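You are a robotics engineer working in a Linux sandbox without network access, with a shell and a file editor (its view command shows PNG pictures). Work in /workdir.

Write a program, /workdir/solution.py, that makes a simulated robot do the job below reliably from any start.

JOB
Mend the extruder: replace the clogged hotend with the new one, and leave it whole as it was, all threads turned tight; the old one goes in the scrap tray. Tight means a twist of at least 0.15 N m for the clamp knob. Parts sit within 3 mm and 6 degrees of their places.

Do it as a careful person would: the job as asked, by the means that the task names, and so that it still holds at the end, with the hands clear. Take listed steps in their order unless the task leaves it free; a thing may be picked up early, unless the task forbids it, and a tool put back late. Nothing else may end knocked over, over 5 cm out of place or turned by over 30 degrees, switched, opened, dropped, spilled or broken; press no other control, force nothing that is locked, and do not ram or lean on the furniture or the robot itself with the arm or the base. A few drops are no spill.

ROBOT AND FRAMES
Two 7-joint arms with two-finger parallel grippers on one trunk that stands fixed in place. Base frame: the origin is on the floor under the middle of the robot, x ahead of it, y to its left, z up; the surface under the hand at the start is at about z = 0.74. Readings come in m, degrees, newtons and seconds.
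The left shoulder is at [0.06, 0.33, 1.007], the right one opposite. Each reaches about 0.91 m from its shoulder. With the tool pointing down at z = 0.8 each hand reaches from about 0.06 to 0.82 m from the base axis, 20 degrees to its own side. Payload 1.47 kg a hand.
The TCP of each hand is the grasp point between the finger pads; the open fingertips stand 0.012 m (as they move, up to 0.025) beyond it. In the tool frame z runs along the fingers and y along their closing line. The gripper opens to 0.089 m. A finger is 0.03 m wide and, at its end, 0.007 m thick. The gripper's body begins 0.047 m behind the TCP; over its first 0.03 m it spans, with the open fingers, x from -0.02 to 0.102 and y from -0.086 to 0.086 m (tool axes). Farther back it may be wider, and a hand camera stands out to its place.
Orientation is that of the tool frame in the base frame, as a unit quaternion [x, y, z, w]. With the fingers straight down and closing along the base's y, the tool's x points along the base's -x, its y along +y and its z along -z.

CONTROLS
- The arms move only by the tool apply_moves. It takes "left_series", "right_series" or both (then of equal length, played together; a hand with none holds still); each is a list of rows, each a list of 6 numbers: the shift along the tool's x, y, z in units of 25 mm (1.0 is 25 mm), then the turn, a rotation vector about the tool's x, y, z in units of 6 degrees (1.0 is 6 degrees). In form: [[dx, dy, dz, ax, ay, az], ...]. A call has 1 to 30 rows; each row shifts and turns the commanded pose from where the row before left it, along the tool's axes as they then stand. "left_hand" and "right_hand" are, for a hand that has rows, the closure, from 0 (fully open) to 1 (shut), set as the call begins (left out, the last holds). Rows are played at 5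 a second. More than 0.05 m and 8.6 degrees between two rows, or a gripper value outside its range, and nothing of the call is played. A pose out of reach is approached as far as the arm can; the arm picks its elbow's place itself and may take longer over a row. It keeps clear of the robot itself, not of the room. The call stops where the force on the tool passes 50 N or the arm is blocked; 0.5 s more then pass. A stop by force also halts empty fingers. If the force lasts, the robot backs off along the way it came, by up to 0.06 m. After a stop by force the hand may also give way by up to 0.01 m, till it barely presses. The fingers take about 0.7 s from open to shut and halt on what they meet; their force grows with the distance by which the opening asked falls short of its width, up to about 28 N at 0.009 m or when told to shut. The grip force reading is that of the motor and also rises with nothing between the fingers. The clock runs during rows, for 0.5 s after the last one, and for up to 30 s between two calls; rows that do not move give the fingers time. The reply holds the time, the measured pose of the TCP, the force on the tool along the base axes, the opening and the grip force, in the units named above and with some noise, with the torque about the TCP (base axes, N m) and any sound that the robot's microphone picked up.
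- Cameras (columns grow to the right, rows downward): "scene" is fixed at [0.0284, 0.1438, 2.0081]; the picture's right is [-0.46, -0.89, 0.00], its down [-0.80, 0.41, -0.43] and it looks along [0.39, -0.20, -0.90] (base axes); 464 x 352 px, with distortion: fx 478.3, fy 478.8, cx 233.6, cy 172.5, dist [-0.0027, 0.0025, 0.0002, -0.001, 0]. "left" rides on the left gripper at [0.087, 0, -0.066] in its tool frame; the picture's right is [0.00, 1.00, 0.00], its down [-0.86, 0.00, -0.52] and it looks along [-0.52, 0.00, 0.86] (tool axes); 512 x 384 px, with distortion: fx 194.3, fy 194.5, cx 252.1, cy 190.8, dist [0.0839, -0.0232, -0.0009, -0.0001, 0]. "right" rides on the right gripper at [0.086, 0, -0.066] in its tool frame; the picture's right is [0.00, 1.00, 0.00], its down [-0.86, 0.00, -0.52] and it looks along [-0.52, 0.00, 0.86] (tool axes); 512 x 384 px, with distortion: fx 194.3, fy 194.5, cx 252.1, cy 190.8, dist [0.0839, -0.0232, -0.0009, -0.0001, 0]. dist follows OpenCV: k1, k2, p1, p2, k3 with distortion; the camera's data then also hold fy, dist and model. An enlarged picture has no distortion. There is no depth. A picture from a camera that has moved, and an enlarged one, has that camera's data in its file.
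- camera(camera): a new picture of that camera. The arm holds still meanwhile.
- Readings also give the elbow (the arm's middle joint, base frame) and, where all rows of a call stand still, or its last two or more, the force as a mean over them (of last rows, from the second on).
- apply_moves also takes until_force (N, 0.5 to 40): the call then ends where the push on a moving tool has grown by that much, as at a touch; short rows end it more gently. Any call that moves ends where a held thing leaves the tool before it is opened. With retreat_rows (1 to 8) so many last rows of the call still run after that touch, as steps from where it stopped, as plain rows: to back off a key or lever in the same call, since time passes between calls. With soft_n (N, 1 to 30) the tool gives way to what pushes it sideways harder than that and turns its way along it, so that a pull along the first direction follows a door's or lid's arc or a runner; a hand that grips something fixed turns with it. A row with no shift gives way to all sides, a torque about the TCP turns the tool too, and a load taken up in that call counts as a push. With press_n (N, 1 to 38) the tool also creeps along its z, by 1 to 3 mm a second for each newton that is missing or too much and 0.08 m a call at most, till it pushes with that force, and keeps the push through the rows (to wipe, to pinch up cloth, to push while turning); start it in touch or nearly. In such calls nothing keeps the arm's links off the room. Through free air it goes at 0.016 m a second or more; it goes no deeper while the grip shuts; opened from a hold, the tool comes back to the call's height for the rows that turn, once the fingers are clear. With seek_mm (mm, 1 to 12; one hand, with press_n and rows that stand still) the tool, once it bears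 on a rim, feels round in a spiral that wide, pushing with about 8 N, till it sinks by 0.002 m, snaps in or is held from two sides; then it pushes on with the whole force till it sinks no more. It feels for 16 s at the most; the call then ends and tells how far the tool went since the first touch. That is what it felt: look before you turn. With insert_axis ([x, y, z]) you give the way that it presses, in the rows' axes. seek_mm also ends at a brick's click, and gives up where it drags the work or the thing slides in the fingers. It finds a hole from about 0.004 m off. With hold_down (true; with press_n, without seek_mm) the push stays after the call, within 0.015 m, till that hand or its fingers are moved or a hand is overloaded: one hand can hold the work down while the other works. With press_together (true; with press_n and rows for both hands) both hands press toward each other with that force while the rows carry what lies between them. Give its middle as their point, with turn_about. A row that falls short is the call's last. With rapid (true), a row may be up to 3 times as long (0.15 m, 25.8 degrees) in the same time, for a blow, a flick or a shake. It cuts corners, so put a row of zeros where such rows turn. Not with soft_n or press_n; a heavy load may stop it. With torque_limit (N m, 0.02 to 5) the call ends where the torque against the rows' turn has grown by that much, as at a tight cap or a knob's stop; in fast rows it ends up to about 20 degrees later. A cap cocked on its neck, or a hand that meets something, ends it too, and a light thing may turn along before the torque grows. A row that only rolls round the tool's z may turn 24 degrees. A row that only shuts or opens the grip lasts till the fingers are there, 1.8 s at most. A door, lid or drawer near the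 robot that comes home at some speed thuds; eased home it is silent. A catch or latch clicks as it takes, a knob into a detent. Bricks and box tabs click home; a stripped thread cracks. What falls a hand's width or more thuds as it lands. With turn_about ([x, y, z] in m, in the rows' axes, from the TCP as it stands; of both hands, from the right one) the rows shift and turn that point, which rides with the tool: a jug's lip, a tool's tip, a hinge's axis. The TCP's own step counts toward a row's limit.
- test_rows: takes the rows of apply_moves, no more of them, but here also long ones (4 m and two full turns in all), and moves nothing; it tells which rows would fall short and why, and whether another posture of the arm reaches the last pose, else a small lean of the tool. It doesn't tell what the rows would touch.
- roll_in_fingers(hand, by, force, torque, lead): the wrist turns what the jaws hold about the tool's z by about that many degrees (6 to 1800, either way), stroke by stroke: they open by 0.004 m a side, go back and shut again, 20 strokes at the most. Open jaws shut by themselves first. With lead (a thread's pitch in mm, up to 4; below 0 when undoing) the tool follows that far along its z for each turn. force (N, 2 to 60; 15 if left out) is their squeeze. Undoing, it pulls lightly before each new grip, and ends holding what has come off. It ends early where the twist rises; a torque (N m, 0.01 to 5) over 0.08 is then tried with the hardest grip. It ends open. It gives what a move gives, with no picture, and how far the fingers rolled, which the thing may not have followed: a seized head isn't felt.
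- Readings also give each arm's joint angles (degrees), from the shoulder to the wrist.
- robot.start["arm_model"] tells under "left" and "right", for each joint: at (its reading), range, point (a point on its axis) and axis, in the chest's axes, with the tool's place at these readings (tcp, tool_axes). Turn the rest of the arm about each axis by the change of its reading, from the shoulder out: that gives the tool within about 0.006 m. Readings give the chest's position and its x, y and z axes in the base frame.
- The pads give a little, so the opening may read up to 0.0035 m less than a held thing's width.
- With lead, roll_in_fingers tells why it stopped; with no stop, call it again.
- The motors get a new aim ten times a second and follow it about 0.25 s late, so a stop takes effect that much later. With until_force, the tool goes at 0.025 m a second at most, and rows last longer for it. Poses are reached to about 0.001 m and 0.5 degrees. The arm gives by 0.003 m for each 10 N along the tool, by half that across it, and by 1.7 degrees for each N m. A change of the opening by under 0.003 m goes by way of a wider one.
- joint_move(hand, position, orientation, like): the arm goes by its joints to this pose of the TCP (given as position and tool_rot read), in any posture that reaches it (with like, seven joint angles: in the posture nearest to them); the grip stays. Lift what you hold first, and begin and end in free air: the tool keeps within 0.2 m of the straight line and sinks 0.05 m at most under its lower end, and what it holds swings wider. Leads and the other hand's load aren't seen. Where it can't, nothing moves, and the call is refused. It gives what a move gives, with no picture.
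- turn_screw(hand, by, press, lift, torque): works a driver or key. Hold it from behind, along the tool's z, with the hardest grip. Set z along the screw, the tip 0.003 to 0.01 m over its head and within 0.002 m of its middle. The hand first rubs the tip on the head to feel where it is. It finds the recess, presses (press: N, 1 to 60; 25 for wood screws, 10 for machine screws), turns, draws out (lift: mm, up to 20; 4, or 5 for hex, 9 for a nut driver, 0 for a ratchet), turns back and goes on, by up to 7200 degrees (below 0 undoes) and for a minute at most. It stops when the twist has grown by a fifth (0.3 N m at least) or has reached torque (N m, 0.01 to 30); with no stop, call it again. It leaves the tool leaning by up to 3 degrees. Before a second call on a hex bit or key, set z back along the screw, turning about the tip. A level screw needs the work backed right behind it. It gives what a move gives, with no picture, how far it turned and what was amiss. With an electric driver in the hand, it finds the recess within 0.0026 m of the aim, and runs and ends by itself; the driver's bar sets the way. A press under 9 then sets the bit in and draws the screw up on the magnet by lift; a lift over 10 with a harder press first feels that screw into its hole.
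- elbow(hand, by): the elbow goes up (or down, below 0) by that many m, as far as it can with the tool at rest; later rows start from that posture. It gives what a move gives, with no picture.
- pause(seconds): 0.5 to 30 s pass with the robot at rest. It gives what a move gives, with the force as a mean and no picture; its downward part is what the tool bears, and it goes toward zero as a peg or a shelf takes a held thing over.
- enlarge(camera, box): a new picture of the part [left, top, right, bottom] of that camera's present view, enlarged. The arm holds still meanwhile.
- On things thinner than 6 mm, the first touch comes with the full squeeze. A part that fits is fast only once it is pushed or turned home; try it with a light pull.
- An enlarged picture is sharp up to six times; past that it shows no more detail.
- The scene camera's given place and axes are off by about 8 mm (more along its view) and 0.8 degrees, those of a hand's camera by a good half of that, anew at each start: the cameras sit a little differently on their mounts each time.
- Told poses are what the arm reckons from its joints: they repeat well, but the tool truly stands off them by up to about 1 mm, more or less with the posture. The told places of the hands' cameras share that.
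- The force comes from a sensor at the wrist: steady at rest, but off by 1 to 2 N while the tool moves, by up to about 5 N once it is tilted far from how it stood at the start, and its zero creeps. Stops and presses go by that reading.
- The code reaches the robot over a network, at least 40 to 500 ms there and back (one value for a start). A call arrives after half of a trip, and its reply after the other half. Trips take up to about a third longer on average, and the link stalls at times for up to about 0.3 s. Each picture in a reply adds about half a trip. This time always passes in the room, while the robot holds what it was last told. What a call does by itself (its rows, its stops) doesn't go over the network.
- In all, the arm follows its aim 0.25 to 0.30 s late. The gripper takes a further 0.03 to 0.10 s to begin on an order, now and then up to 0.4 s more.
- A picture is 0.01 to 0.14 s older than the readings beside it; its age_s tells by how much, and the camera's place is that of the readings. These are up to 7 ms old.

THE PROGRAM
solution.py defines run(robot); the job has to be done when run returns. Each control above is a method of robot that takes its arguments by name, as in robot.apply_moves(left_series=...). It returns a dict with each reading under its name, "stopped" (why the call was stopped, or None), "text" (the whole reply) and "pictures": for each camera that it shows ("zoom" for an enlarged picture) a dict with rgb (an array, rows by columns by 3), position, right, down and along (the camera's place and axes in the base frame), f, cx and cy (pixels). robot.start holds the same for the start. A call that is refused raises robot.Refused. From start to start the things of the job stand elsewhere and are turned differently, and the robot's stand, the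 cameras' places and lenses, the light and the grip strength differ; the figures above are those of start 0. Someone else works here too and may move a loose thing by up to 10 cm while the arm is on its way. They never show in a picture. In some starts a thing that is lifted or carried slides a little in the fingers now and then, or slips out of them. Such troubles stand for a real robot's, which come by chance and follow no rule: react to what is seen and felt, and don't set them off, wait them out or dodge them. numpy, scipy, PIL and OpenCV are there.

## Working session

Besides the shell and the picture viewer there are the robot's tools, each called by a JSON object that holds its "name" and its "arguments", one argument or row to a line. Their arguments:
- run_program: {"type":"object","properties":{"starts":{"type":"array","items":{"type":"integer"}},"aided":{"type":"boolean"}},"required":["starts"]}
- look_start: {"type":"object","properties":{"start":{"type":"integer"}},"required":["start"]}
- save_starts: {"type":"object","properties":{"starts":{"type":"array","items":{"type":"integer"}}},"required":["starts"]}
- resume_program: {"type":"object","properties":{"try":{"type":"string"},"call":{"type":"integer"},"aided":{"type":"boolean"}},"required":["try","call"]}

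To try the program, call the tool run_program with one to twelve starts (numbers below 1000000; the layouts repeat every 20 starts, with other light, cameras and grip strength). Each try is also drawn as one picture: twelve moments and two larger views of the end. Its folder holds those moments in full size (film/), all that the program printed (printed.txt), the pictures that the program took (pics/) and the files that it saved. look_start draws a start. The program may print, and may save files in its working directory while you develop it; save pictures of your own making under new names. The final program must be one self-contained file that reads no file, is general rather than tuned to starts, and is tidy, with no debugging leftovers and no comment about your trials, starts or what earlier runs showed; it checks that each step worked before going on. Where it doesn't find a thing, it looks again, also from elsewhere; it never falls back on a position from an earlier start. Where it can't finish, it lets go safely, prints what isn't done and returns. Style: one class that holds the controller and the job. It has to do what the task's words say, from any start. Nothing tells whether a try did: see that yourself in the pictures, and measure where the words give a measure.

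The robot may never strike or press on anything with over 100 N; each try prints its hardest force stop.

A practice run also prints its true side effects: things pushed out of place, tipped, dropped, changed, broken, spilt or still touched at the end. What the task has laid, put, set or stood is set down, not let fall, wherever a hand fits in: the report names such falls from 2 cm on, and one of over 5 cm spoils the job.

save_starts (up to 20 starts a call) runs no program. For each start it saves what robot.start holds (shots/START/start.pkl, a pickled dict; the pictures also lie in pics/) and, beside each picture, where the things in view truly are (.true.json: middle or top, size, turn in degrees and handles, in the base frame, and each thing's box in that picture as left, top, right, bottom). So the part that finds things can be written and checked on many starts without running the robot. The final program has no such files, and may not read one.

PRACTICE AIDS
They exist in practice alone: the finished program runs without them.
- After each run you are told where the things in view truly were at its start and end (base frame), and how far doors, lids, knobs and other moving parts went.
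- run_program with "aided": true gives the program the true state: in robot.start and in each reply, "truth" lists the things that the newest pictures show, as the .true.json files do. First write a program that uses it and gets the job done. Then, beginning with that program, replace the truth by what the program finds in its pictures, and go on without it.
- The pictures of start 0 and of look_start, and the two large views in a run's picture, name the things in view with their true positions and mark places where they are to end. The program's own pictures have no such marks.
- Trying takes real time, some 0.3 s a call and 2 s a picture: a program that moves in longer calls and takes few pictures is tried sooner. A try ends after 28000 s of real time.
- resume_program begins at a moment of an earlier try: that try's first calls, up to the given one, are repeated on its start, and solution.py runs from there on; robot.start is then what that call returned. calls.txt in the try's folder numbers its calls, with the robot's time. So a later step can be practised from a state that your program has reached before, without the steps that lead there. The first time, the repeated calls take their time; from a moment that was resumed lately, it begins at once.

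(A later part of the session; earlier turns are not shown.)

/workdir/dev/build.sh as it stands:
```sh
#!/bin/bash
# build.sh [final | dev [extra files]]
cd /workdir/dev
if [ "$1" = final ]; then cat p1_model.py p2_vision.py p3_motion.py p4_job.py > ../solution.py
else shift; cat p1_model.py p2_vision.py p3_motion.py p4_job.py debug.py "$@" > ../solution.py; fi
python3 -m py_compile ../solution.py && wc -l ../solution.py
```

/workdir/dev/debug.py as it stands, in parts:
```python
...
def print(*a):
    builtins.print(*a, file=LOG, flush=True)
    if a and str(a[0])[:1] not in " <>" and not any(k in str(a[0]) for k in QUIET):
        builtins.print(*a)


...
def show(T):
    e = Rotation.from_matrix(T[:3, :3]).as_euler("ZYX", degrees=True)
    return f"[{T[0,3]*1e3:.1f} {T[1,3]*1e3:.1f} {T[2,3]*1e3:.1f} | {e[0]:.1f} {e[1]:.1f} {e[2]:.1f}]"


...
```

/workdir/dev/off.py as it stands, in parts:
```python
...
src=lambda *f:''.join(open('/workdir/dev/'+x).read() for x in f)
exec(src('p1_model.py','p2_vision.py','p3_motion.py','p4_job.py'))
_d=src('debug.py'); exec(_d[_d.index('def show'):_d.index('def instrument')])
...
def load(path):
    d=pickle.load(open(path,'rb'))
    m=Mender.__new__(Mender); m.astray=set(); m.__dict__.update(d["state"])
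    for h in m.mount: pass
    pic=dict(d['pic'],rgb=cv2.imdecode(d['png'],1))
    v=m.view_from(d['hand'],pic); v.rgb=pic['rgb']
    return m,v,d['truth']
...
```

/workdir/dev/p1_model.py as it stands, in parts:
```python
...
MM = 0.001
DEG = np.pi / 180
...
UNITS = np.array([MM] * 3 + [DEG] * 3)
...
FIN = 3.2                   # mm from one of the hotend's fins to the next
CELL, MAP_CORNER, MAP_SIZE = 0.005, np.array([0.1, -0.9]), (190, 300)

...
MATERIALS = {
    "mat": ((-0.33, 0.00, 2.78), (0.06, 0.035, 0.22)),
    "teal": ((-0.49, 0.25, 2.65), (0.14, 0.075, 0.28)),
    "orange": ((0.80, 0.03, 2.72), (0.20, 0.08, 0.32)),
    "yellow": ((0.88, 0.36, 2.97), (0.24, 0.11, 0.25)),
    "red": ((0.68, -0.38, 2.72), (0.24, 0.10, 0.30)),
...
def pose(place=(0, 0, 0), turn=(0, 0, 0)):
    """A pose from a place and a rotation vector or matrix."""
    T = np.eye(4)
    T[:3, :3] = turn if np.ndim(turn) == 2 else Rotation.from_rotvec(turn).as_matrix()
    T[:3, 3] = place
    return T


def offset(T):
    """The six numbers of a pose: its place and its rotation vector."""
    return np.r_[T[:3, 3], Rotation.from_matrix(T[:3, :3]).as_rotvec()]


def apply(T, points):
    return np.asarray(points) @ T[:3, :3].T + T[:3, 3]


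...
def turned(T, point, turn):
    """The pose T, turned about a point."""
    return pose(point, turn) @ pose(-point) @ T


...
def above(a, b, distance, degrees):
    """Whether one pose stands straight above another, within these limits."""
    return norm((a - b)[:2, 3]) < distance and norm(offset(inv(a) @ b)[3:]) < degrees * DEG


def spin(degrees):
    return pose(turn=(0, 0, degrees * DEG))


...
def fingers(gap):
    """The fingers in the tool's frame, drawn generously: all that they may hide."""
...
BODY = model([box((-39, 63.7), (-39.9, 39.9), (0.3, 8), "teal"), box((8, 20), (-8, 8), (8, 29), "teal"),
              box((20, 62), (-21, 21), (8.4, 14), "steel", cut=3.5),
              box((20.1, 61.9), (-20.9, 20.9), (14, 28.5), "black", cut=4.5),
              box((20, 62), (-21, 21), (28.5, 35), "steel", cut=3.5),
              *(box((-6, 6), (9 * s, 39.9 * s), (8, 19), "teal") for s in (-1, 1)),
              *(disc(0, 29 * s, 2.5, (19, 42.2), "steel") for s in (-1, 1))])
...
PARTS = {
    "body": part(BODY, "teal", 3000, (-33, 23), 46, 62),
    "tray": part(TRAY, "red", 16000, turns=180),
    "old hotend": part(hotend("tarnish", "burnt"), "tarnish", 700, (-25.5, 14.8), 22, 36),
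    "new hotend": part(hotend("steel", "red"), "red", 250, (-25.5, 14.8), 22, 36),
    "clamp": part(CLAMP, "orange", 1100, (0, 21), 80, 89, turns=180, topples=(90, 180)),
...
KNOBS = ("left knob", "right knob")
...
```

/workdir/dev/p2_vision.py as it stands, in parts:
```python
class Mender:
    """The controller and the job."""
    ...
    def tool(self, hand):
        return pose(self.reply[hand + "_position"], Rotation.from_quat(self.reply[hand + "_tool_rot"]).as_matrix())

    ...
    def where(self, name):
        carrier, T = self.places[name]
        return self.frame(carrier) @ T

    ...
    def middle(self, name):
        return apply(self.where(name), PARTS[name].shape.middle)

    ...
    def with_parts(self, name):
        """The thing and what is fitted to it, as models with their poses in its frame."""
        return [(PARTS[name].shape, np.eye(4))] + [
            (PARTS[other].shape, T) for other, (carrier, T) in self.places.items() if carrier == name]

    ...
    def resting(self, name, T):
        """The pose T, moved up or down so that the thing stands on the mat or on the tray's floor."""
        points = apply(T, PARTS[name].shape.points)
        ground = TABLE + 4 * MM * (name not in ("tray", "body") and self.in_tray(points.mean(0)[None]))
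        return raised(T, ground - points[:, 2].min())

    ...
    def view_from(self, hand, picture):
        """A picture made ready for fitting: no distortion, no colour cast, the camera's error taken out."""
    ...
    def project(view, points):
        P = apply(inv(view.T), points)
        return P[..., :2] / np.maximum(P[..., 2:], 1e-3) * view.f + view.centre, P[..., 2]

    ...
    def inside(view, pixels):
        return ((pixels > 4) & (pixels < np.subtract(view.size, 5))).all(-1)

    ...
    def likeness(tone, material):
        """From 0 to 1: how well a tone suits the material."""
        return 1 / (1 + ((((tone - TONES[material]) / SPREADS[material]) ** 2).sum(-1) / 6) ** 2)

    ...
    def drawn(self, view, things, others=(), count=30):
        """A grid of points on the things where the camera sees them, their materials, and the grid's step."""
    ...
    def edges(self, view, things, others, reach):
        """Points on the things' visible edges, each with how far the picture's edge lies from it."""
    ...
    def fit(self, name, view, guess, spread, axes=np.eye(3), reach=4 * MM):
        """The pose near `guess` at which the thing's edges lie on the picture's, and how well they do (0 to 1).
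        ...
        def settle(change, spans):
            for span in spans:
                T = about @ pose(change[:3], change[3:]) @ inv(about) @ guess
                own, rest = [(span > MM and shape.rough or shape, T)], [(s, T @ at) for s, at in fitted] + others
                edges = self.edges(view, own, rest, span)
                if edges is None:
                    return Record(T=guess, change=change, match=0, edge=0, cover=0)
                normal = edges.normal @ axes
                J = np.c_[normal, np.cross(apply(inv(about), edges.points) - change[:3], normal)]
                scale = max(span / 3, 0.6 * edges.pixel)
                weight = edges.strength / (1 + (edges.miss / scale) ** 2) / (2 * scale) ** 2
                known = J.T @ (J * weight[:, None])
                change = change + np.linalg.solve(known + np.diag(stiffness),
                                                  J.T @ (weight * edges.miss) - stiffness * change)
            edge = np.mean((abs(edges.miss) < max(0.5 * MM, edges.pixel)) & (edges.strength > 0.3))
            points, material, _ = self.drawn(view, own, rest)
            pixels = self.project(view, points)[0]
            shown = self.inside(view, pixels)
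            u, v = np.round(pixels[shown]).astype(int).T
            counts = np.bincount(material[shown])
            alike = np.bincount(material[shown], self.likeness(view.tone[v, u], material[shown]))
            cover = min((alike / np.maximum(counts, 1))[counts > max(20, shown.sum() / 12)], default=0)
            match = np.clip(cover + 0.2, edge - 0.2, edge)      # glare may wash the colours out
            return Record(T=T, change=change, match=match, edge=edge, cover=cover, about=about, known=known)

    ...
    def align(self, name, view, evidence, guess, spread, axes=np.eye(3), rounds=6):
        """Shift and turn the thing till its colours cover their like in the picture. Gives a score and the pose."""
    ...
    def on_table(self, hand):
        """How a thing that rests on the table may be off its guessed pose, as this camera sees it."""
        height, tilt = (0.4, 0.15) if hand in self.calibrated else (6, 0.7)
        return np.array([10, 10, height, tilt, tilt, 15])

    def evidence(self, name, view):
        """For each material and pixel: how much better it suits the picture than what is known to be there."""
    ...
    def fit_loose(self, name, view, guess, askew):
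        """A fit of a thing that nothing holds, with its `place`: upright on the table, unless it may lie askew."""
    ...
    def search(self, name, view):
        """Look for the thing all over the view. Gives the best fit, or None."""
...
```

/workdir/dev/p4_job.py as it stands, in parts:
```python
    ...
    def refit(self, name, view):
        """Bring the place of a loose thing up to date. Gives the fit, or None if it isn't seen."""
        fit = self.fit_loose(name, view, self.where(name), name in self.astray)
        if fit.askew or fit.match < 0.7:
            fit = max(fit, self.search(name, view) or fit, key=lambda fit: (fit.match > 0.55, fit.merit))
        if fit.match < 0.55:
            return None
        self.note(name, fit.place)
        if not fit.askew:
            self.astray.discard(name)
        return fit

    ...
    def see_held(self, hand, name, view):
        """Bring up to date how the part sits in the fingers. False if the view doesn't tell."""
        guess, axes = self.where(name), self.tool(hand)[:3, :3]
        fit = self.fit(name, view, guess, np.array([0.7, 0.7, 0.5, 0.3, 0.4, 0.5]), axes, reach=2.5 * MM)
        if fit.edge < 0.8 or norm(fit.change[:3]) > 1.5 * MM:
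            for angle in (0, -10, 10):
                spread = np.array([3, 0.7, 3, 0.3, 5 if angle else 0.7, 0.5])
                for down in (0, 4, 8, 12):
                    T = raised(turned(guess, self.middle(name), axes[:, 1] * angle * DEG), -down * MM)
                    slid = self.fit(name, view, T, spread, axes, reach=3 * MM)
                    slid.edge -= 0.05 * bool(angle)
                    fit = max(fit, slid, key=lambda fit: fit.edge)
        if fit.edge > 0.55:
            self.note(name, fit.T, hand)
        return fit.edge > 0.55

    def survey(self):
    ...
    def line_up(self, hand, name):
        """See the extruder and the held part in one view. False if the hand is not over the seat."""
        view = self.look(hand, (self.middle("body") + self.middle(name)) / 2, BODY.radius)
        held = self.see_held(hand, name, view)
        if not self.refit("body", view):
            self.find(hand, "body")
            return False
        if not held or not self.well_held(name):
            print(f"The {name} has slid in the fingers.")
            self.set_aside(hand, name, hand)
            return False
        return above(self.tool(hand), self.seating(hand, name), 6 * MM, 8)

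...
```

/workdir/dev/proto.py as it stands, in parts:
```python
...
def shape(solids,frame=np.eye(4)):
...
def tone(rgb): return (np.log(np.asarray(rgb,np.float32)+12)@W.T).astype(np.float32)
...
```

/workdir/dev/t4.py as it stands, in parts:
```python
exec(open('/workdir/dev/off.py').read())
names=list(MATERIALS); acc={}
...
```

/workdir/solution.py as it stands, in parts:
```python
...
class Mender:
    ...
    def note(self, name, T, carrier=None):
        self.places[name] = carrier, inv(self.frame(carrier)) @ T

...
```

```bash
cd /workdir/dev && cat > t23.py <<'E'
from off import *
from PIL import Image
def pic(run,n):
    f=glob.glob(f'{run}/pics/{n}.png')[0]; d=json.load(open(f[:-4]+'.json')); d['rgb']=np.array(Image.open(f).convert('RGB')); return d
def make(run,hand='right'):
    m=Mender.__new__(Mender); m.astray=set(); m.gain={}; m.mount={}; m.error={}; m.calibrated=set(); m.places={}
    m.random=np.random.default_rng(0); m.reply={}
    m.M=pose((0.086,0,-0.066),Rotation.from_matrix(np.c_[[0,1,0],[-0.86,0,-0.52],[-0.52,0,0.86]]).as_matrix())
    see(m,pic(run,'000_'+hand),0.089,hand); return m
def see(m,p,gap,hand='right'):
    T=pose(p['position'],Rotation.from_matrix(np.c_[p['right'],p['down'],p['along']]).as_matrix())@inv(m.M)
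    m.reply.update({hand+'_position':T[:3,3],hand+'_tool_rot':Rotation.from_matrix(T[:3,:3]).as_quat(),hand+'_finger_gap':gap})
    v=m.view_from(hand,p); v.rgb=p['rgb']; return v
if __name__=='__main__':
    run='/workdir/runs/029_start78'
    m=make(run); print('gain',m.gain)
    name='new hotend'
    for n in ('148_zoom','150_zoom','157_zoom','159_zoom'):
        v=see(m,pic(run,n),0.036)
        T=spin(93); T[:3,3]=np.array([0.709,-0.044,0.751])-apply(T,PARTS[name].shape.middle); T=m.resting(name,T)
        m.places={name:(None,T)}
        ev=m.evidence(name,v)
        far=np.r_[[PARTS[name].shape.radius/3/MM]*2,m.on_table('right')[2:]]
        A=m.align(name,v,ev,T,far/2)[1]
        for G in (T,A):
            f=m.fit_loose(name,v,G,False)
            pts,mat,_=m.drawn(v,[(PARTS[name].shape,f.T)],v.fingers); px=np.round(m.project(v,pts)[0]).astype(int); ok=m.inside(v,px); px=px[ok]; mat=mat[ok]
            print(n,'edge %.2f cover %.2f match %.2f'%(f.edge,f.cover,f.match),np.round(f.change/UNITS,1),
              {list(MATERIALS)[k]:(int((mat==k).sum()),round(float(m.likeness(v.tone[px[mat==k,1],px[mat==k,0]],k).mean()),2),np.round(np.median(v.tone[px[mat==k,1],px[mat==k,0]],0).astype(float),2).tolist()) for k in set(mat)})
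        print('   search',m.search(name,v) is not None)
E
export OMP_NUM_THREADS=1 OPENBLAS_NUM_THREADS=1; python3 t23.py
```

```text
gain {'right': array([1.09375   , 1.06976744, 1.12149533])}
148_zoom edge 0.59 cover 0.80 match 0.59 [ 1.   2.3  5.5 -0.6  0.1 -0.3] {'shade': (238, 0.8, [-0.11, -0.02, 3.15]), 'red': (115, 0.91, [0.76, -0.4, 2.84]), 'steel': (360, 0.98, [-0.07, -0.02, 3.26])}
148_zoom edge 0.59 cover 0.80 match 0.59 [-0.   2.6  3.3 -0.6  0.   0.6] {'shade': (238, 0.8, [-0.11, -0.02, 3.15]), 'red': (115, 0.91, [0.76, -0.4, 2.84]), 'steel': (360, 0.98, [-0.07, -0.02, 3.26])}
   search False
150_zoom edge 0.57 cover 0.81 match 0.57 [ 1.1  2.5  5.5 -0.6 -0.1 -0.2] {'shade': (234, 0.81, [-0.11, -0.02, 3.14]), 'red': (117, 0.88, [0.75, -0.39, 2.83]), 'steel': (359, 0.98, [-0.07, -0.02, 3.25])}
150_zoom edge 0.57 cover 0.81 match 0.57 [-0.   1.3  1.7 -0.6 -0.1  0.1] {'shade': (234, 0.81, [-0.11, -0.02, 3.14]), 'red': (117, 0.88, [0.75, -0.39, 2.83]), 'steel': (360, 0.98, [-0.07, -0.02, 3.25])}
   search False
157_zoom edge 0.75 cover 0.56 match 0.75 [-0.2  0.1  7.2 -0.   0.2 -0.5] {'shade': (155, 0.74, [-0.13, -0.03, 2.69]), 'red': (103, 0.56, [0.63, -0.23, 2.86]), 'steel': (188, 0.85, [-0.08, -0.02, 3.16])}
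157_zoom edge 0.93 cover 0.71 match 0.91 [-2.  -2.1  5.1  0.1  0.2  0.9] {'shade': (159, 0.77, [-0.14, -0.03, 2.67]), 'red': (103, 0.71, [0.64, -0.3, 2.87]), 'steel': (185, 0.96, [-0.08, -0.02, 3.25])}
   search True
159_zoom edge 0.62 cover 0.80 match 0.62 [ 1.1  2.6  5.5 -0.6  0.  -0.3] {'shade': (232, 0.8, [-0.11, -0.02, 3.13]), 'red': (121, 0.92, [0.75, -0.39, 2.82]), 'steel': (363, 0.98, [-0.07, -0.02, 3.26])}
159_zoom edge 0.62 cover 0.80 match 0.62 [-0.2  1.6  2.4 -0.5  0.   0.2] {'shade': (233, 0.8, [-0.11, -0.02, 3.13]), 'red': (121, 0.92, [0.75, -0.39, 2.82]), 'steel': (362, 0.98, [-0.07, -0.02, 3.26])}
   search True
```

```bash
cd /workdir && python3 - <<'E'
import glob,os
from PIL import Image, ImageDraw
r='/workdir/runs/029_start78/pics/'
names=['165','167','169','174','179','181','208','210','214','220','222','226','232','234','238']
W=Image.new('RGB',(360*5,270*3))
for i,n in enumerate(names):
    im=Image.open(r+n+'_zoom.png').convert('RGB').resize((360,270)); ImageDraw.Draw(im).text((4,4),n,fill=(255,255,0))
    W.paste(im,(360*(i%5),270*(i//5)))
W.save('/workdir/dev/tmp.png')
E
```

```text
(no output)
```

View /workdir/dev/tmp.png

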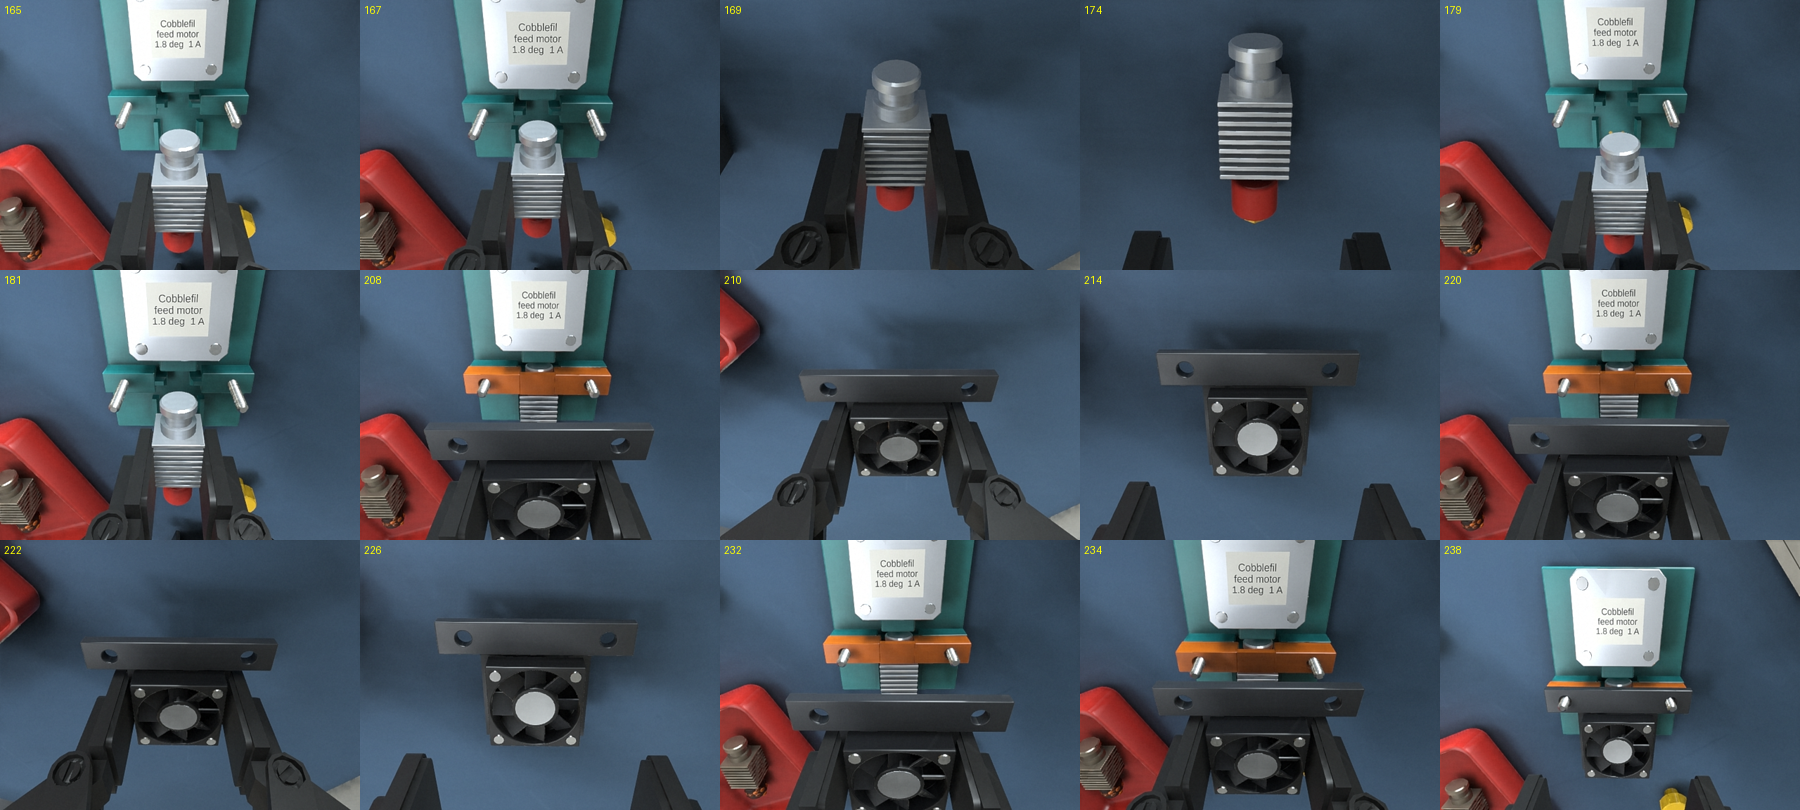

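```bash
cd /workdir/dev && cat > t24.py <<'E'
from t23 import *
np.set_printoptions(suppress=True,linewidth=200)
def held(run,name,ns):
    m=make(run)
    for n in ns:
        v=see(m,pic(run,n+'_zoom'),PARTS[name].width)
        best=None
        for dx in (-3,0,3):
          for dy in (-3,0,3):
            for dz in (-3,0,3,6,10):
                m.places={name:('right',pose((dx*MM,dy*MM,dz*MM))@inv(PARTS[name].hold))}
                f=m.fit(name,v,m.where(name),np.array([4,4,4,.5,.7,.5]),m.tool('right')[:3,:3],reach=3*MM)
                if best is None or f.edge>best.edge: best=f
        print(run[-11:],name,n,'edge %.2f cover %.2f'%(best.edge,best.cover),np.round(offset(inv(m.tool('right'))@best.T@PARTS[name].hold)/UNITS,1))
run='/workdir/runs/029_start78'
held(run,'new hotend',['165','167','169','179','181'])
held(run,'shroud',['107','208','210','220','222','232','234'])
E
export OMP_NUM_THREADS=1 OPENBLAS_NUM_THREADS=1; python3 t24.py
```

```text
029_start78 new hotend 165 edge 0.81 cover 0.87 [-0.   0.4 -3.6  0.1 -1.2  0.3]
029_start78 new hotend 167 edge 0.82 cover 0.86 [ 0.5  0.3 -4.2 -0.  -1.2  0.4]
029_start78 new hotend 169 edge 0.90 cover 0.94 [ 0.4  0.5 -4.5  0.1 -1.1  0.3]
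029_start78 new hotend 179 edge 0.85 cover 0.91 [-0.4  0.3 -6.  -0.1 -0.9  0.2]
029_start78 new hotend 181 edge 0.84 cover 0.87 [-0.5  0.3 -6.  -0.1 -0.7  0.3]
029_start78 shroud 107 edge 0.21 cover 0.49 [ 3.6 -4.9  5.7  0.2  0.  -0.2]
029_start78 shroud 208 edge 0.57 cover 0.91 [ 0.7  0.4 -7.8 -0.  -0.  -0. ]
029_start78 shroud 210 edge 0.80 cover 0.89 [ 0.1  0.4 -7.9 -0.1 -0.5  0. ]
029_start78 shroud 220 edge 0.59 cover 0.90 [-0.1  0.3 -3.  -0.2 -0.   0.2]
029_start78 shroud 222 edge 0.84 cover 0.91 [-0.2  0.3 -3.2 -0.3 -0.7  0.3]
029_start78 shroud 232 edge 0.56 cover 0.91 [-0.9  0.4 -7.2 -0.1  0.7  0.2]
029_start78 shroud 234 edge 0.72 cover 0.92 [-0.5  0.3 -7.6 -0.2 -0.3  0.3]
```

```bash
cd /workdir/dev && sed -n '/def instrument/,$p' debug.py | head -70; grep -n -B6 -A2 'see_held' ../runs/016_*/log.txt | sed -n 1,14p | cut -c1-220; ls -d ../runs/01[3-6]* ../runs/02[0-8]* | wc -l
```

```text
def instrument():
    plain = {k: getattr(Mender, k) for k in dir(Mender) if not k.startswith("__")}
    depth = [0]

    def view_from(self, hand, picture):
        view = plain["view_from"](self, hand, picture)
        view.rgb, view.n = picture["rgb"], getattr(self.robot, "n", 0)
        if SAVE_VIEWS:
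            pickle.dump(dict(pic={k: v for k, v in picture.items() if k != "rgb"}, png=cv2.imencode(".png", picture["rgb"])[1], hand=hand, state=state(self), truth=self.robot.truth), open(f"v{view.n:03d}{hand[0]}.pkl", "wb"))
        return view

    def report(self, tag, name, view, fit):
        if fit is None:
            print(f"  {tag} {name} #{view.n}: none")
            cv2.imwrite(f"o{view.n:03d}.jpg", getattr(view, "img", view.rgb[..., ::-1]))
            return
        print(f"  {tag} {name} #{view.n}: edge {fit.edge:.2f} cover {fit.cover:.2f} {show(fit.T)}")
        cv2.imwrite(f"o{view.n:03d}.jpg", overlay(self, view, name, fit.T))

    def nested(key):
        def f(self, name, view, *a, **k):
            depth[0] += 1
            t = time.process_time()
            try:
                r = plain[key](self, name, view, *a, **k)
            finally:
                depth[0] -= 1
            if depth[0] == 0:
                report(self, f"{key}({time.process_time() - t:.1f}s)", name, view, r)
            return r
        return f

    def traced(key):
        def f(self, *a, **k):
            if key == "holds":
                r = plain[key](self, *a, **k)
                if not r:
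                    print("  LOST", *a, f"(after call {self.robot.n})")
                return r
            print(f"> {key}", *[x for x in a if isinstance(x, (str, int, float))], f"(after call {self.robot.n})")
            if key in CHECKPOINTS:
                pickle.dump(state(self), open(f"state{self.robot.n:03d}.pkl", "wb"))
            r = plain[key](self, *a, **k)
            if key == "solve_camera":
                print("  camera", a[0], np.round(offset(self.error[a[0]]) / UNITS, 2), round(r * 1000, 2))
            if key == "see_held":
                s = offset(self.places[a[1]][1] @ PARTS[a[1]].hold) / UNITS
                if not r or s[2] > 2.5 or norm(s[3:5]) > 3:
                    print("SLID", a[1], r, np.round(s).astype(int), f"(call {self.robot.n})")
            if isinstance(r, (bool, float, str, np.floating, np.bool_)):
                print(f"< {key} {r}")
            return r
        return f

    def play(self, hand, poses, *a, **k):
        r = plain["play"](self, hand, poses, *a, **k)
        d = self.tool(hand) @ inv(poses[-1])
        print("       off aim", np.round((self.tool(hand) - poses[-1])[:3, 3] * 1e3, 2), np.round(offset(d)[3:] / DEG, 2))
        return r

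    Mender.view_from, Mender.play = view_from, play
    for key in ("fit", "search", "best_fit"):
        if key in plain:
            setattr(Mender, key, nested(key))
    for key in TRACED:
        if key in plain:
            setattr(Mender, key, traced(key))


def state(m):
../runs/016_start51/log.txt-102-  #50 t136 apply {'until_force': 12, 'right_series': 6} p[562.1, -261.3, 840.1] j7 -134.4 ely -0.26 F[0.3, -0.6, -0.1] Tz[0.1, 0.05, 0.0] gap22.7/28.0  
../runs/016_start51/log.txt-103-       off aim [-0.45  0.11  0.29] [ 0.16 -0.08 -0.16]
../runs/016_start51/log.txt-104-> put right left knob aside (after call 50)
../runs/016_start51/log.txt-105-> set_aside right left knob right (after call 50)
../runs/016_start51/log.txt-106-  #51 t139 apply {'right_series': 11} p[484.8, -294.9, 799.8] j7 -120.4 ely -0.28 F[0.4, -0.6, 0.0] Tz[0.11, 0.05, 0.0] gap22.7/28.0  
../runs/016_start51/log.txt-107-       off aim [-0.2  0.1 -0.3] [ 0.02  0.08 -0.13]
../runs/016_start51/log.txt:108:> see_held right left knob (after call 52)
../runs/016_start51/log.txt-109-  fit(0.0s) left knob #52: edge 0.98 cover 0.71 [484.7 -295.4 731.8 | 115.5 -0.0 0.0]
../runs/016_start51/log.txt:110:< see_held True
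../runs/016_start51/log.txt-111-> lower right (after call 52)
../runs/016_start51/log.txt-112-  #53 t142 apply {'until_force': 2.5, 'right_series': 11} p[485.2, -294.4, 772.1] j7 -125.3 ely -0.27 F[0.0, -0.6, 0.2] Tz[0.09, 0.0, 0.0] gap22.7/28.0  STOP stopped in row 10 (right hand)
--
../runs/016_start51/log.txt-180-  #80 t244 apply {'until_force': 12, 'right_series': 6} p[620.9, -262.0, 841.0] j7 -140.0 ely -0.23 F[0.1, -0.5, -0.1] Tz[0.1, 0.01, 0.01] gap22.5/28.0  
../runs/016_start51/log.txt-181-       off aim [0.1  0.3  0.62] [ 0.11 -0.01  0.06]
52
```

```bash
cd /workdir/dev && cat > t25.py <<'E'
import re,glob,collections,numpy as np
np.set_printoptions(suppress=True,linewidth=200)
H=collections.defaultdict(list); O=collections.defaultdict(list)
fs=sorted(glob.glob('/workdir/runs/01[0-6]*/log.txt')+glob.glob('/workdir/runs/02[4-8]*/log.txt'))
for f in fs:
    log=open(f).read()
    for k in re.finditer(r'> see_held \w+ (.*?) \(after.*?< see_held (\w+)',log,re.S):
        fits=[(float(a),float(b),int(n)) for n,a,b in re.findall(r'#(\d+): edge (\S+) cover (\S+)',k[0])]
        if fits: H[k[1].split()[-1]].append((*max(fits),f[14:-8]))
    rest=re.sub(r'> see_held.*?< see_held','',log,flags=re.S)
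    best={}
    for name,n,a,b in re.findall(r'(?:fit|search)\S* (.*?) #(\d+): edge (\S+) cover (\S+)',rest):
        best[name,n]=max(best.get((name,n),(0,0)),(float(a),float(b)))
    for (name,n),v in best.items(): O[name if 'knob' not in name else 'knob'].append((*v,int(n),f[14:-8]))
print(len(fs),'logs')
for t,D in (('held',H),('other',O)):
    for name,R in D.items():
        e=np.array([r[0] for r in R]); print(t,name,len(R),'edge pct 1,3,10,50',np.round(np.percentile(e,[1,3,10,50]),2),[r for r in sorted(R) if r[0]<0.66][:7])
E
python3 t25.py
```

```text
61 logs
held knob 198 edge pct 1,3,10,50 [0.94 0.94 0.96 1.  ] []
held shroud 100 edge pct 1,3,10,50 [0.64 0.72 0.8  0.91] [(0.6, 0.86, 151, '015_start38'), (0.64, 0.89, 90, '013_start40')]
held clamp 145 edge pct 1,3,10,50 [0.9  0.91 0.93 0.96] []
held hotend 193 edge pct 1,3,10,50 [0.62 0.66 0.69 0.84] [(0.59, 0.55, 143, '015_start48'), (0.61, 0.51, 148, '015_start48'), (0.62, 0.76, 33, '026_start13'), (0.62, 0.79, 24, '025_start13'), (0.63, 0.82, 4, '026_start13'), (0.65, 0.83, 35, '025_start13')]
other body 1528 edge pct 1,3,10,50 [0.62 0.67 0.71 0.82] [(0.15, 0.63, 262, '010_start0'), (0.16, 0.62, 260, '012_start31'), (0.33, 0.68, 44, '012_start38'), (0.33, 0.69, 65, '012_start38'), (0.38, 0.67, 23, '012_start38'), (0.4, 0.71, 58, '012_start38'), (0.42, 0.72, 37, '012_start38')]
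other tray 201 edge pct 1,3,10,50 [0.34 0.55 0.69 0.79] [(0.02, 0.13, 121, '012_start33'), (0.26, 0.84, 126, '012_start33'), (0.34, 0.87, 114, '012_start31'), (0.4, 0.82, 111, '010_start1'), (0.54, 0.79, 120, '012_start30'), (0.54, 0.85, 131, '012_start33'), (0.55, 0.87, 128, '012_start33')]
other new hotend 262 edge pct 1,3,10,50 [0.62 0.68 0.77 0.86] [(0.61, 0.88, 6, '016_start62'), (0.61, 0.9, 6, '015_start42'), (0.62, 0.81, 6, '013_start39'), (0.62, 0.81, 6, '015_start39'), (0.65, 0.81, 6, '016_start54')]
other knob 521 edge pct 1,3,10,50 [0.01 0.62 0.69 0.96] [(0.0, 0.02, 163, '016_start61'), (0.0, 0.03, 159, '015_start38'), (0.0, 0.03, 165, '015_start43'), (0.0, 0.03, 216, '010_start1'), (0.0, 0.15, 112, '010_start4'), (0.01, 0.18, 141, '010_start4'), (0.01, 0.19, 83, '010_start4')]
other shroud 253 edge pct 1,3,10,50 [0.63 0.68 0.75 0.89] [(0.0, 0.21, 221, '015_start48'), (0.03, 0.25, 155, '016_start59'), (0.59, 0.87, 89, '010_start0')]
other clamp 244 edge pct 1,3,10,50 [0.74 0.78 0.8  0.96] [(0.0, 0.04, 156, '010_start8')]
other old hotend 161 edge pct 1,3,10,50 [0.12 0.18 0.66 0.9 ] [(0.0, 0.41, 114, '012_start27'), (0.1, 0.44, 150, '012_start33'), (0.13, 0.4, 145, '012_start33'), (0.13, 0.46, 155, '012_start33'), (0.16, 0.5, 170, '012_start33'), (0.19, 0.47, 160, '012_start33'), (0.2, 0.43, 165, '012_start33')]
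```

```bash
cd /workdir/dev && cat > t26.py <<'E'
from t23 import *
np.set_printoptions(suppress=True,linewidth=200)
run='/workdir/runs/029_start86'
m=make(run); print(m.gain)
ims=[]
for n,gap,on in (('211_zoom',0.023,()),('254_zoom',0.035,('left knob',)),('257_zoom',0.035,('left knob',)),('260_zoom',0.035,('left knob',)),('262_zoom',0.035,('left knob',))):
    v=see(m,pic(run,n),gap)
    best=None
    for yaw in (-108,-100,-93,-85):
        T=spin(yaw+90); T[:3,3]=np.array([0.469,-0.126,0.761])-apply(T,PARTS['body'].shape.middle); m.places={'body':(None,T)}; T=m.resting('body',T)
        m.places={'body':(None,T),**{k:('body',PARTS[k].seat) for k in ('new hotend','clamp','shroud',*on)}}
        A=m.align('body',v,m.evidence('body',v),T,np.array([8,8,6,.7,.7,8]))[1]
        f=m.fit_loose('body',v,A,False)
        if best is None or f.merit>best.merit: best=f
    f=best
    pts,mat,_=m.drawn(v,[(BODY,f.T)],v.fingers+[(s,f.T@a) for s,a in m.with_parts('body')[1:]]); px=np.round(m.project(v,pts)[0]).astype(int); ok=m.inside(v,px); px=px[ok]; mat=mat[ok]
    print(n,'edge %.2f cover %.2f match %.2f'%(f.edge,f.cover,f.match),show(f.T),
      {list(MATERIALS)[k]:(int((mat==k).sum()),round(float(m.likeness(v.tone[px[mat==k,1],px[mat==k,0]],k).mean()),2)) for k in set(mat)})
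E
export OMP_NUM_THREADS=1 OPENBLAS_NUM_THREADS=1; python3 t26.py
```

```text
{'right': array([1.18644068, 1.26027397, 1.37931034])}
211_zoom edge 0.69 cover 0.39 match 0.59 [459.1 -123.3 742.0 | 1.2 0.3 -0.2] {'teal': (71, 0.84), 'black': (9, 0.0), 'steel': (76, 0.39)}
254_zoom edge 0.61 cover 0.63 match 0.61 [455.3 -133.6 742.3 | -5.2 -1.3 0.0] {'teal': (174, 0.63), 'black': (3, 0.82), 'steel': (168, 1.0)}
257_zoom edge 0.52 cover 0.59 match 0.52 [455.5 -134.0 743.0 | -5.3 -1.4 -0.3] {'teal': (172, 0.59), 'black': (3, 0.87), 'steel': (170, 0.98)}
260_zoom edge 0.80 cover 0.77 match 0.80 [452.1 -129.6 743.0 | -5.5 -0.3 0.1] {'teal': (214, 0.77), 'black': (16, 0.53), 'steel': (150, 0.95)}
262_zoom edge 0.78 cover 0.77 match 0.78 [452.0 -129.1 742.2 | -5.5 -0.2 0.7] {'teal': (205, 0.77), 'black': (18, 0.51), 'steel': (169, 0.91)}
```

```bash
cd /workdir/dev && sed -n '/^def show/,/^def overlay/p' debug.py | head -8 && cat > t27.py <<'E'
import pickle,json,time,sys,glob,os,re
s=''.join(open('/workdir/dev/'+x).read() for x in ('p1_model.py','p2_vision.py','p3_motion.py','p4_job.py'))
a="            points, material, _ = self.drawn(view, own, rest)\n"
assert a in s
s=s.replace(a,"            alt = [np.mean((abs(edges.miss) < max(0.5 * MM, edges.pixel)) & (edges.strength > t)) for t in (0.3, 0.2, 0.1, 0.05, 0.01)]\n"+a)
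s=s.replace("about=about, known=known)","about=about, known=known, alt=alt)").replace("edge=0, cover=0)","edge=0, cover=0, alt=[0]*5)")
o=open('/workdir/dev/off.py').read().replace("exec(src('p1_model.py','p2_vision.py','p3_motion.py','p4_job.py'))","exec(s)")
exec(o)
from multiprocessing import Pool
def one(f):
    log=open(f).read(); out=[]; best={}; rng=np.random.default_rng(1)
    for name,n,a,b,p,r in re.findall(r'fit\S* (.*?) #(\d+): edge (\S+) cover (\S+) \[(.*?)\|(.*?)\]',log):
        best[name,int(n)]=max(best.get((name,int(n)),(0,)),(float(a),p,r))
    for (name,n),(e,p,r) in best.items():
        if e<0.55 or (e>0.8 and rng.random()>0.4): continue
        q=glob.glob(f'{f[:-8]}/v{n:03d}?.pkl')
        if not q: continue
        try: m,v,truth=load(q[0])
        except Exception: continue
        p=np.array(p.split(),float)*MM; r=np.array(r.split(),float)
        T=pose(p,Rotation.from_euler('ZYX',r,degrees=True).as_matrix())
        t=m.fit(name,v,T,np.array([1,1,1,1,1,1.]),reach=2*MM)
        if abs(t.edge-e)>0.12: continue
        out.append((name,True,t.cover,*t.alt))
        for k in range(2):
            d=rng.normal(size=2); d*=rng.uniform(6,16)*MM/norm(d)
            G=pose((*d,0))@turned(T,apply(T,PARTS[name].shape.middle),(0,0,rng.normal()*12*DEG))
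            w=m.fit(name,v,G,m.on_table(v.hand))
            pts=PARTS[name].shape.points if name not in KNOBS else PARTS[name].shape.middle[None]
            if norm(apply(w.T,pts)-apply(t.T,pts),axis=1).max()>4*MM: out.append((name,False,w.cover,*w.alt))
    return out
fs=sorted(glob.glob('/workdir/runs/01[356]*/log.txt'))
with Pool(4) as P: rows=sum(P.map(one,fs),[])
pickle.dump(rows,open('alt.pkl','wb'))
np.set_printoptions(linewidth=200,suppress=True,precision=2)
for key in ('body','tray','hotend','clamp','shroud','knob'):
    for ok,ps in ((True,(1,10,50)),(False,(50,90,99))):
        A=np.array([r[3:] for r in rows if key in r[0] and r[1]==ok])
        if len(A): print(key,ok,len(A),*[f'p{p}:{np.percentile(A,p,axis=0)}' for p in ps])
E
export OMP_NUM_THREADS=1 OPENBLAS_NUM_THREADS=1; time timeout 560 python3 t27.py
```

```text
def show(T):
    e = Rotation.from_matrix(T[:3, :3]).as_euler("ZYX", degrees=True)
    return f"[{T[0,3]*1e3:.1f} {T[1,3]*1e3:.1f} {T[2,3]*1e3:.1f} | {e[0]:.1f} {e[1]:.1f} {e[2]:.1f}]"


def overlay(m, view, name, T):
body True 494 p1:[0.65 0.68 0.69 0.69 0.7 ] p10:[0.73 0.75 0.76 0.76 0.77] p50:[0.82 0.83 0.85 0.85 0.86]
body False 920 p50:[0.17 0.18 0.2  0.22 0.25] p90:[0.37 0.38 0.39 0.41 0.43] p99:[0.53 0.55 0.56 0.57 0.59]
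tray True 19 p1:[0.76 0.76 0.76 0.76 0.76] p10:[0.78 0.78 0.79 0.79 0.79] p50:[0.84 0.84 0.84 0.84 0.84]
tray False 36 p50:[0.33 0.34 0.36 0.37 0.4 ] p90:[0.49 0.5  0.51 0.51 0.58] p99:[0.87 0.87 0.87 0.87 0.87]
hotend True 99 p1:[0.67 0.67 0.69 0.69 0.7 ] p10:[0.77 0.78 0.79 0.79 0.8 ] p50:[0.88 0.88 0.89 0.9  0.91]
hotend False 162 p50:[0.32 0.33 0.35 0.37 0.39] p90:[0.62 0.63 0.64 0.65 0.67] p99:[0.71 0.73 0.74 0.76 0.77]
clamp True 104 p1:[0.76 0.76 0.76 0.76 0.76] p10:[0.81 0.81 0.81 0.81 0.81] p50:[0.97 0.97 0.97 0.97 0.97]
clamp False 200 p50:[0.2  0.2  0.22 0.24 0.29] p90:[0.56 0.56 0.57 0.58 0.61] p99:[0.6  0.61 0.63 0.66 0.71]
shroud True 114 p1:[0.64 0.66 0.68 0.7  0.72] p10:[0.7  0.74 0.78 0.81 0.82] p50:[0.88 0.89 0.9  0.91 0.92]
shroud False 221 p50:[0.17 0.18 0.2  0.22 0.25] p90:[0.29 0.29 0.32 0.34 0.38] p99:[0.41 0.43 0.45 0.47 0.5 ]
knob True 167 p1:[0.92 0.92 0.92 0.92 0.92] p10:[0.95 0.95 0.95 0.95 0.95] p50:[1. 1. 1. 1. 1.]
knob False 253 p50:[0.15 0.16 0.18 0.2  0.25] p90:[0.26 0.28 0.3  0.34 0.42] p99:[0.33 0.36 0.39 0.46 0.52]
real	3m25.880s
user	6m13.812s
sys	0m26.938s
```

```bash
cd /workdir/dev && python3 - <<'E'
p='p4_job.py'; s=open(p).read()
def sub(a,b):
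    global s
    assert s.count(a)==1,(a,s.count(a)); s=s.replace(a,b)
sub("""        if fit.match < 0.55:
            return None
        self.note(name, fit.place)
""","""        unmoved = not fit.askew and above(fit.place, self.where(name), 1.5 * MM, 1.5)
        if fit.match < (FAINT if unmoved else 0.55):
            return None
        self.note(name, fit.place)
""")
sub("""        if fit.edge > 0.55:
            self.note(name, fit.T, hand)
        return fit.edge > 0.55
""","""        if fit.edge > FAINT:
            self.note(name, fit.T, hand)
        return fit.edge > FAINT
""")
sub("""            print(f"The {name} has slid in the fingers.")
""","""            print(f"The {name} has slid in the fingers." if held else f"The {name} is hard to see in the fingers.")
""")
open(p,'w').write(s)
p='p1_model.py'; s=open(p).read()
sub("""CELL, MAP_CORNER""","""FAINT = 0.45                # the least share of its edges that has to show of a thing known to be there
CELL, MAP_CORNER""")
open(p,'w').write(s)
E
./build.sh final && awk 'length>120{print FNR": "length}' ../solution.py; diff ../keep/v029final.py ../solution.py
```

```text
1394 ../solution.py
38a39
> FAINT = 0.45                # the least share of its edges that has to show of a thing known to be there
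939c940,941
<         if fit.match < 0.55:
---
>         unmoved = not fit.askew and above(fit.place, self.where(name), 1.5 * MM, 1.5)
>         if fit.match < (FAINT if unmoved else 0.55):
982c984
<         if fit.edge > 0.55:
---
>         if fit.edge > FAINT:
984c986
<         return fit.edge > 0.55
---
>         return fit.edge > FAINT
1184c1186
<             print(f"The {name} has slid in the fingers.")
---
>             print(f"The {name} has slid in the fingers." if held else f"The {name} is hard to see in the fingers.")
```

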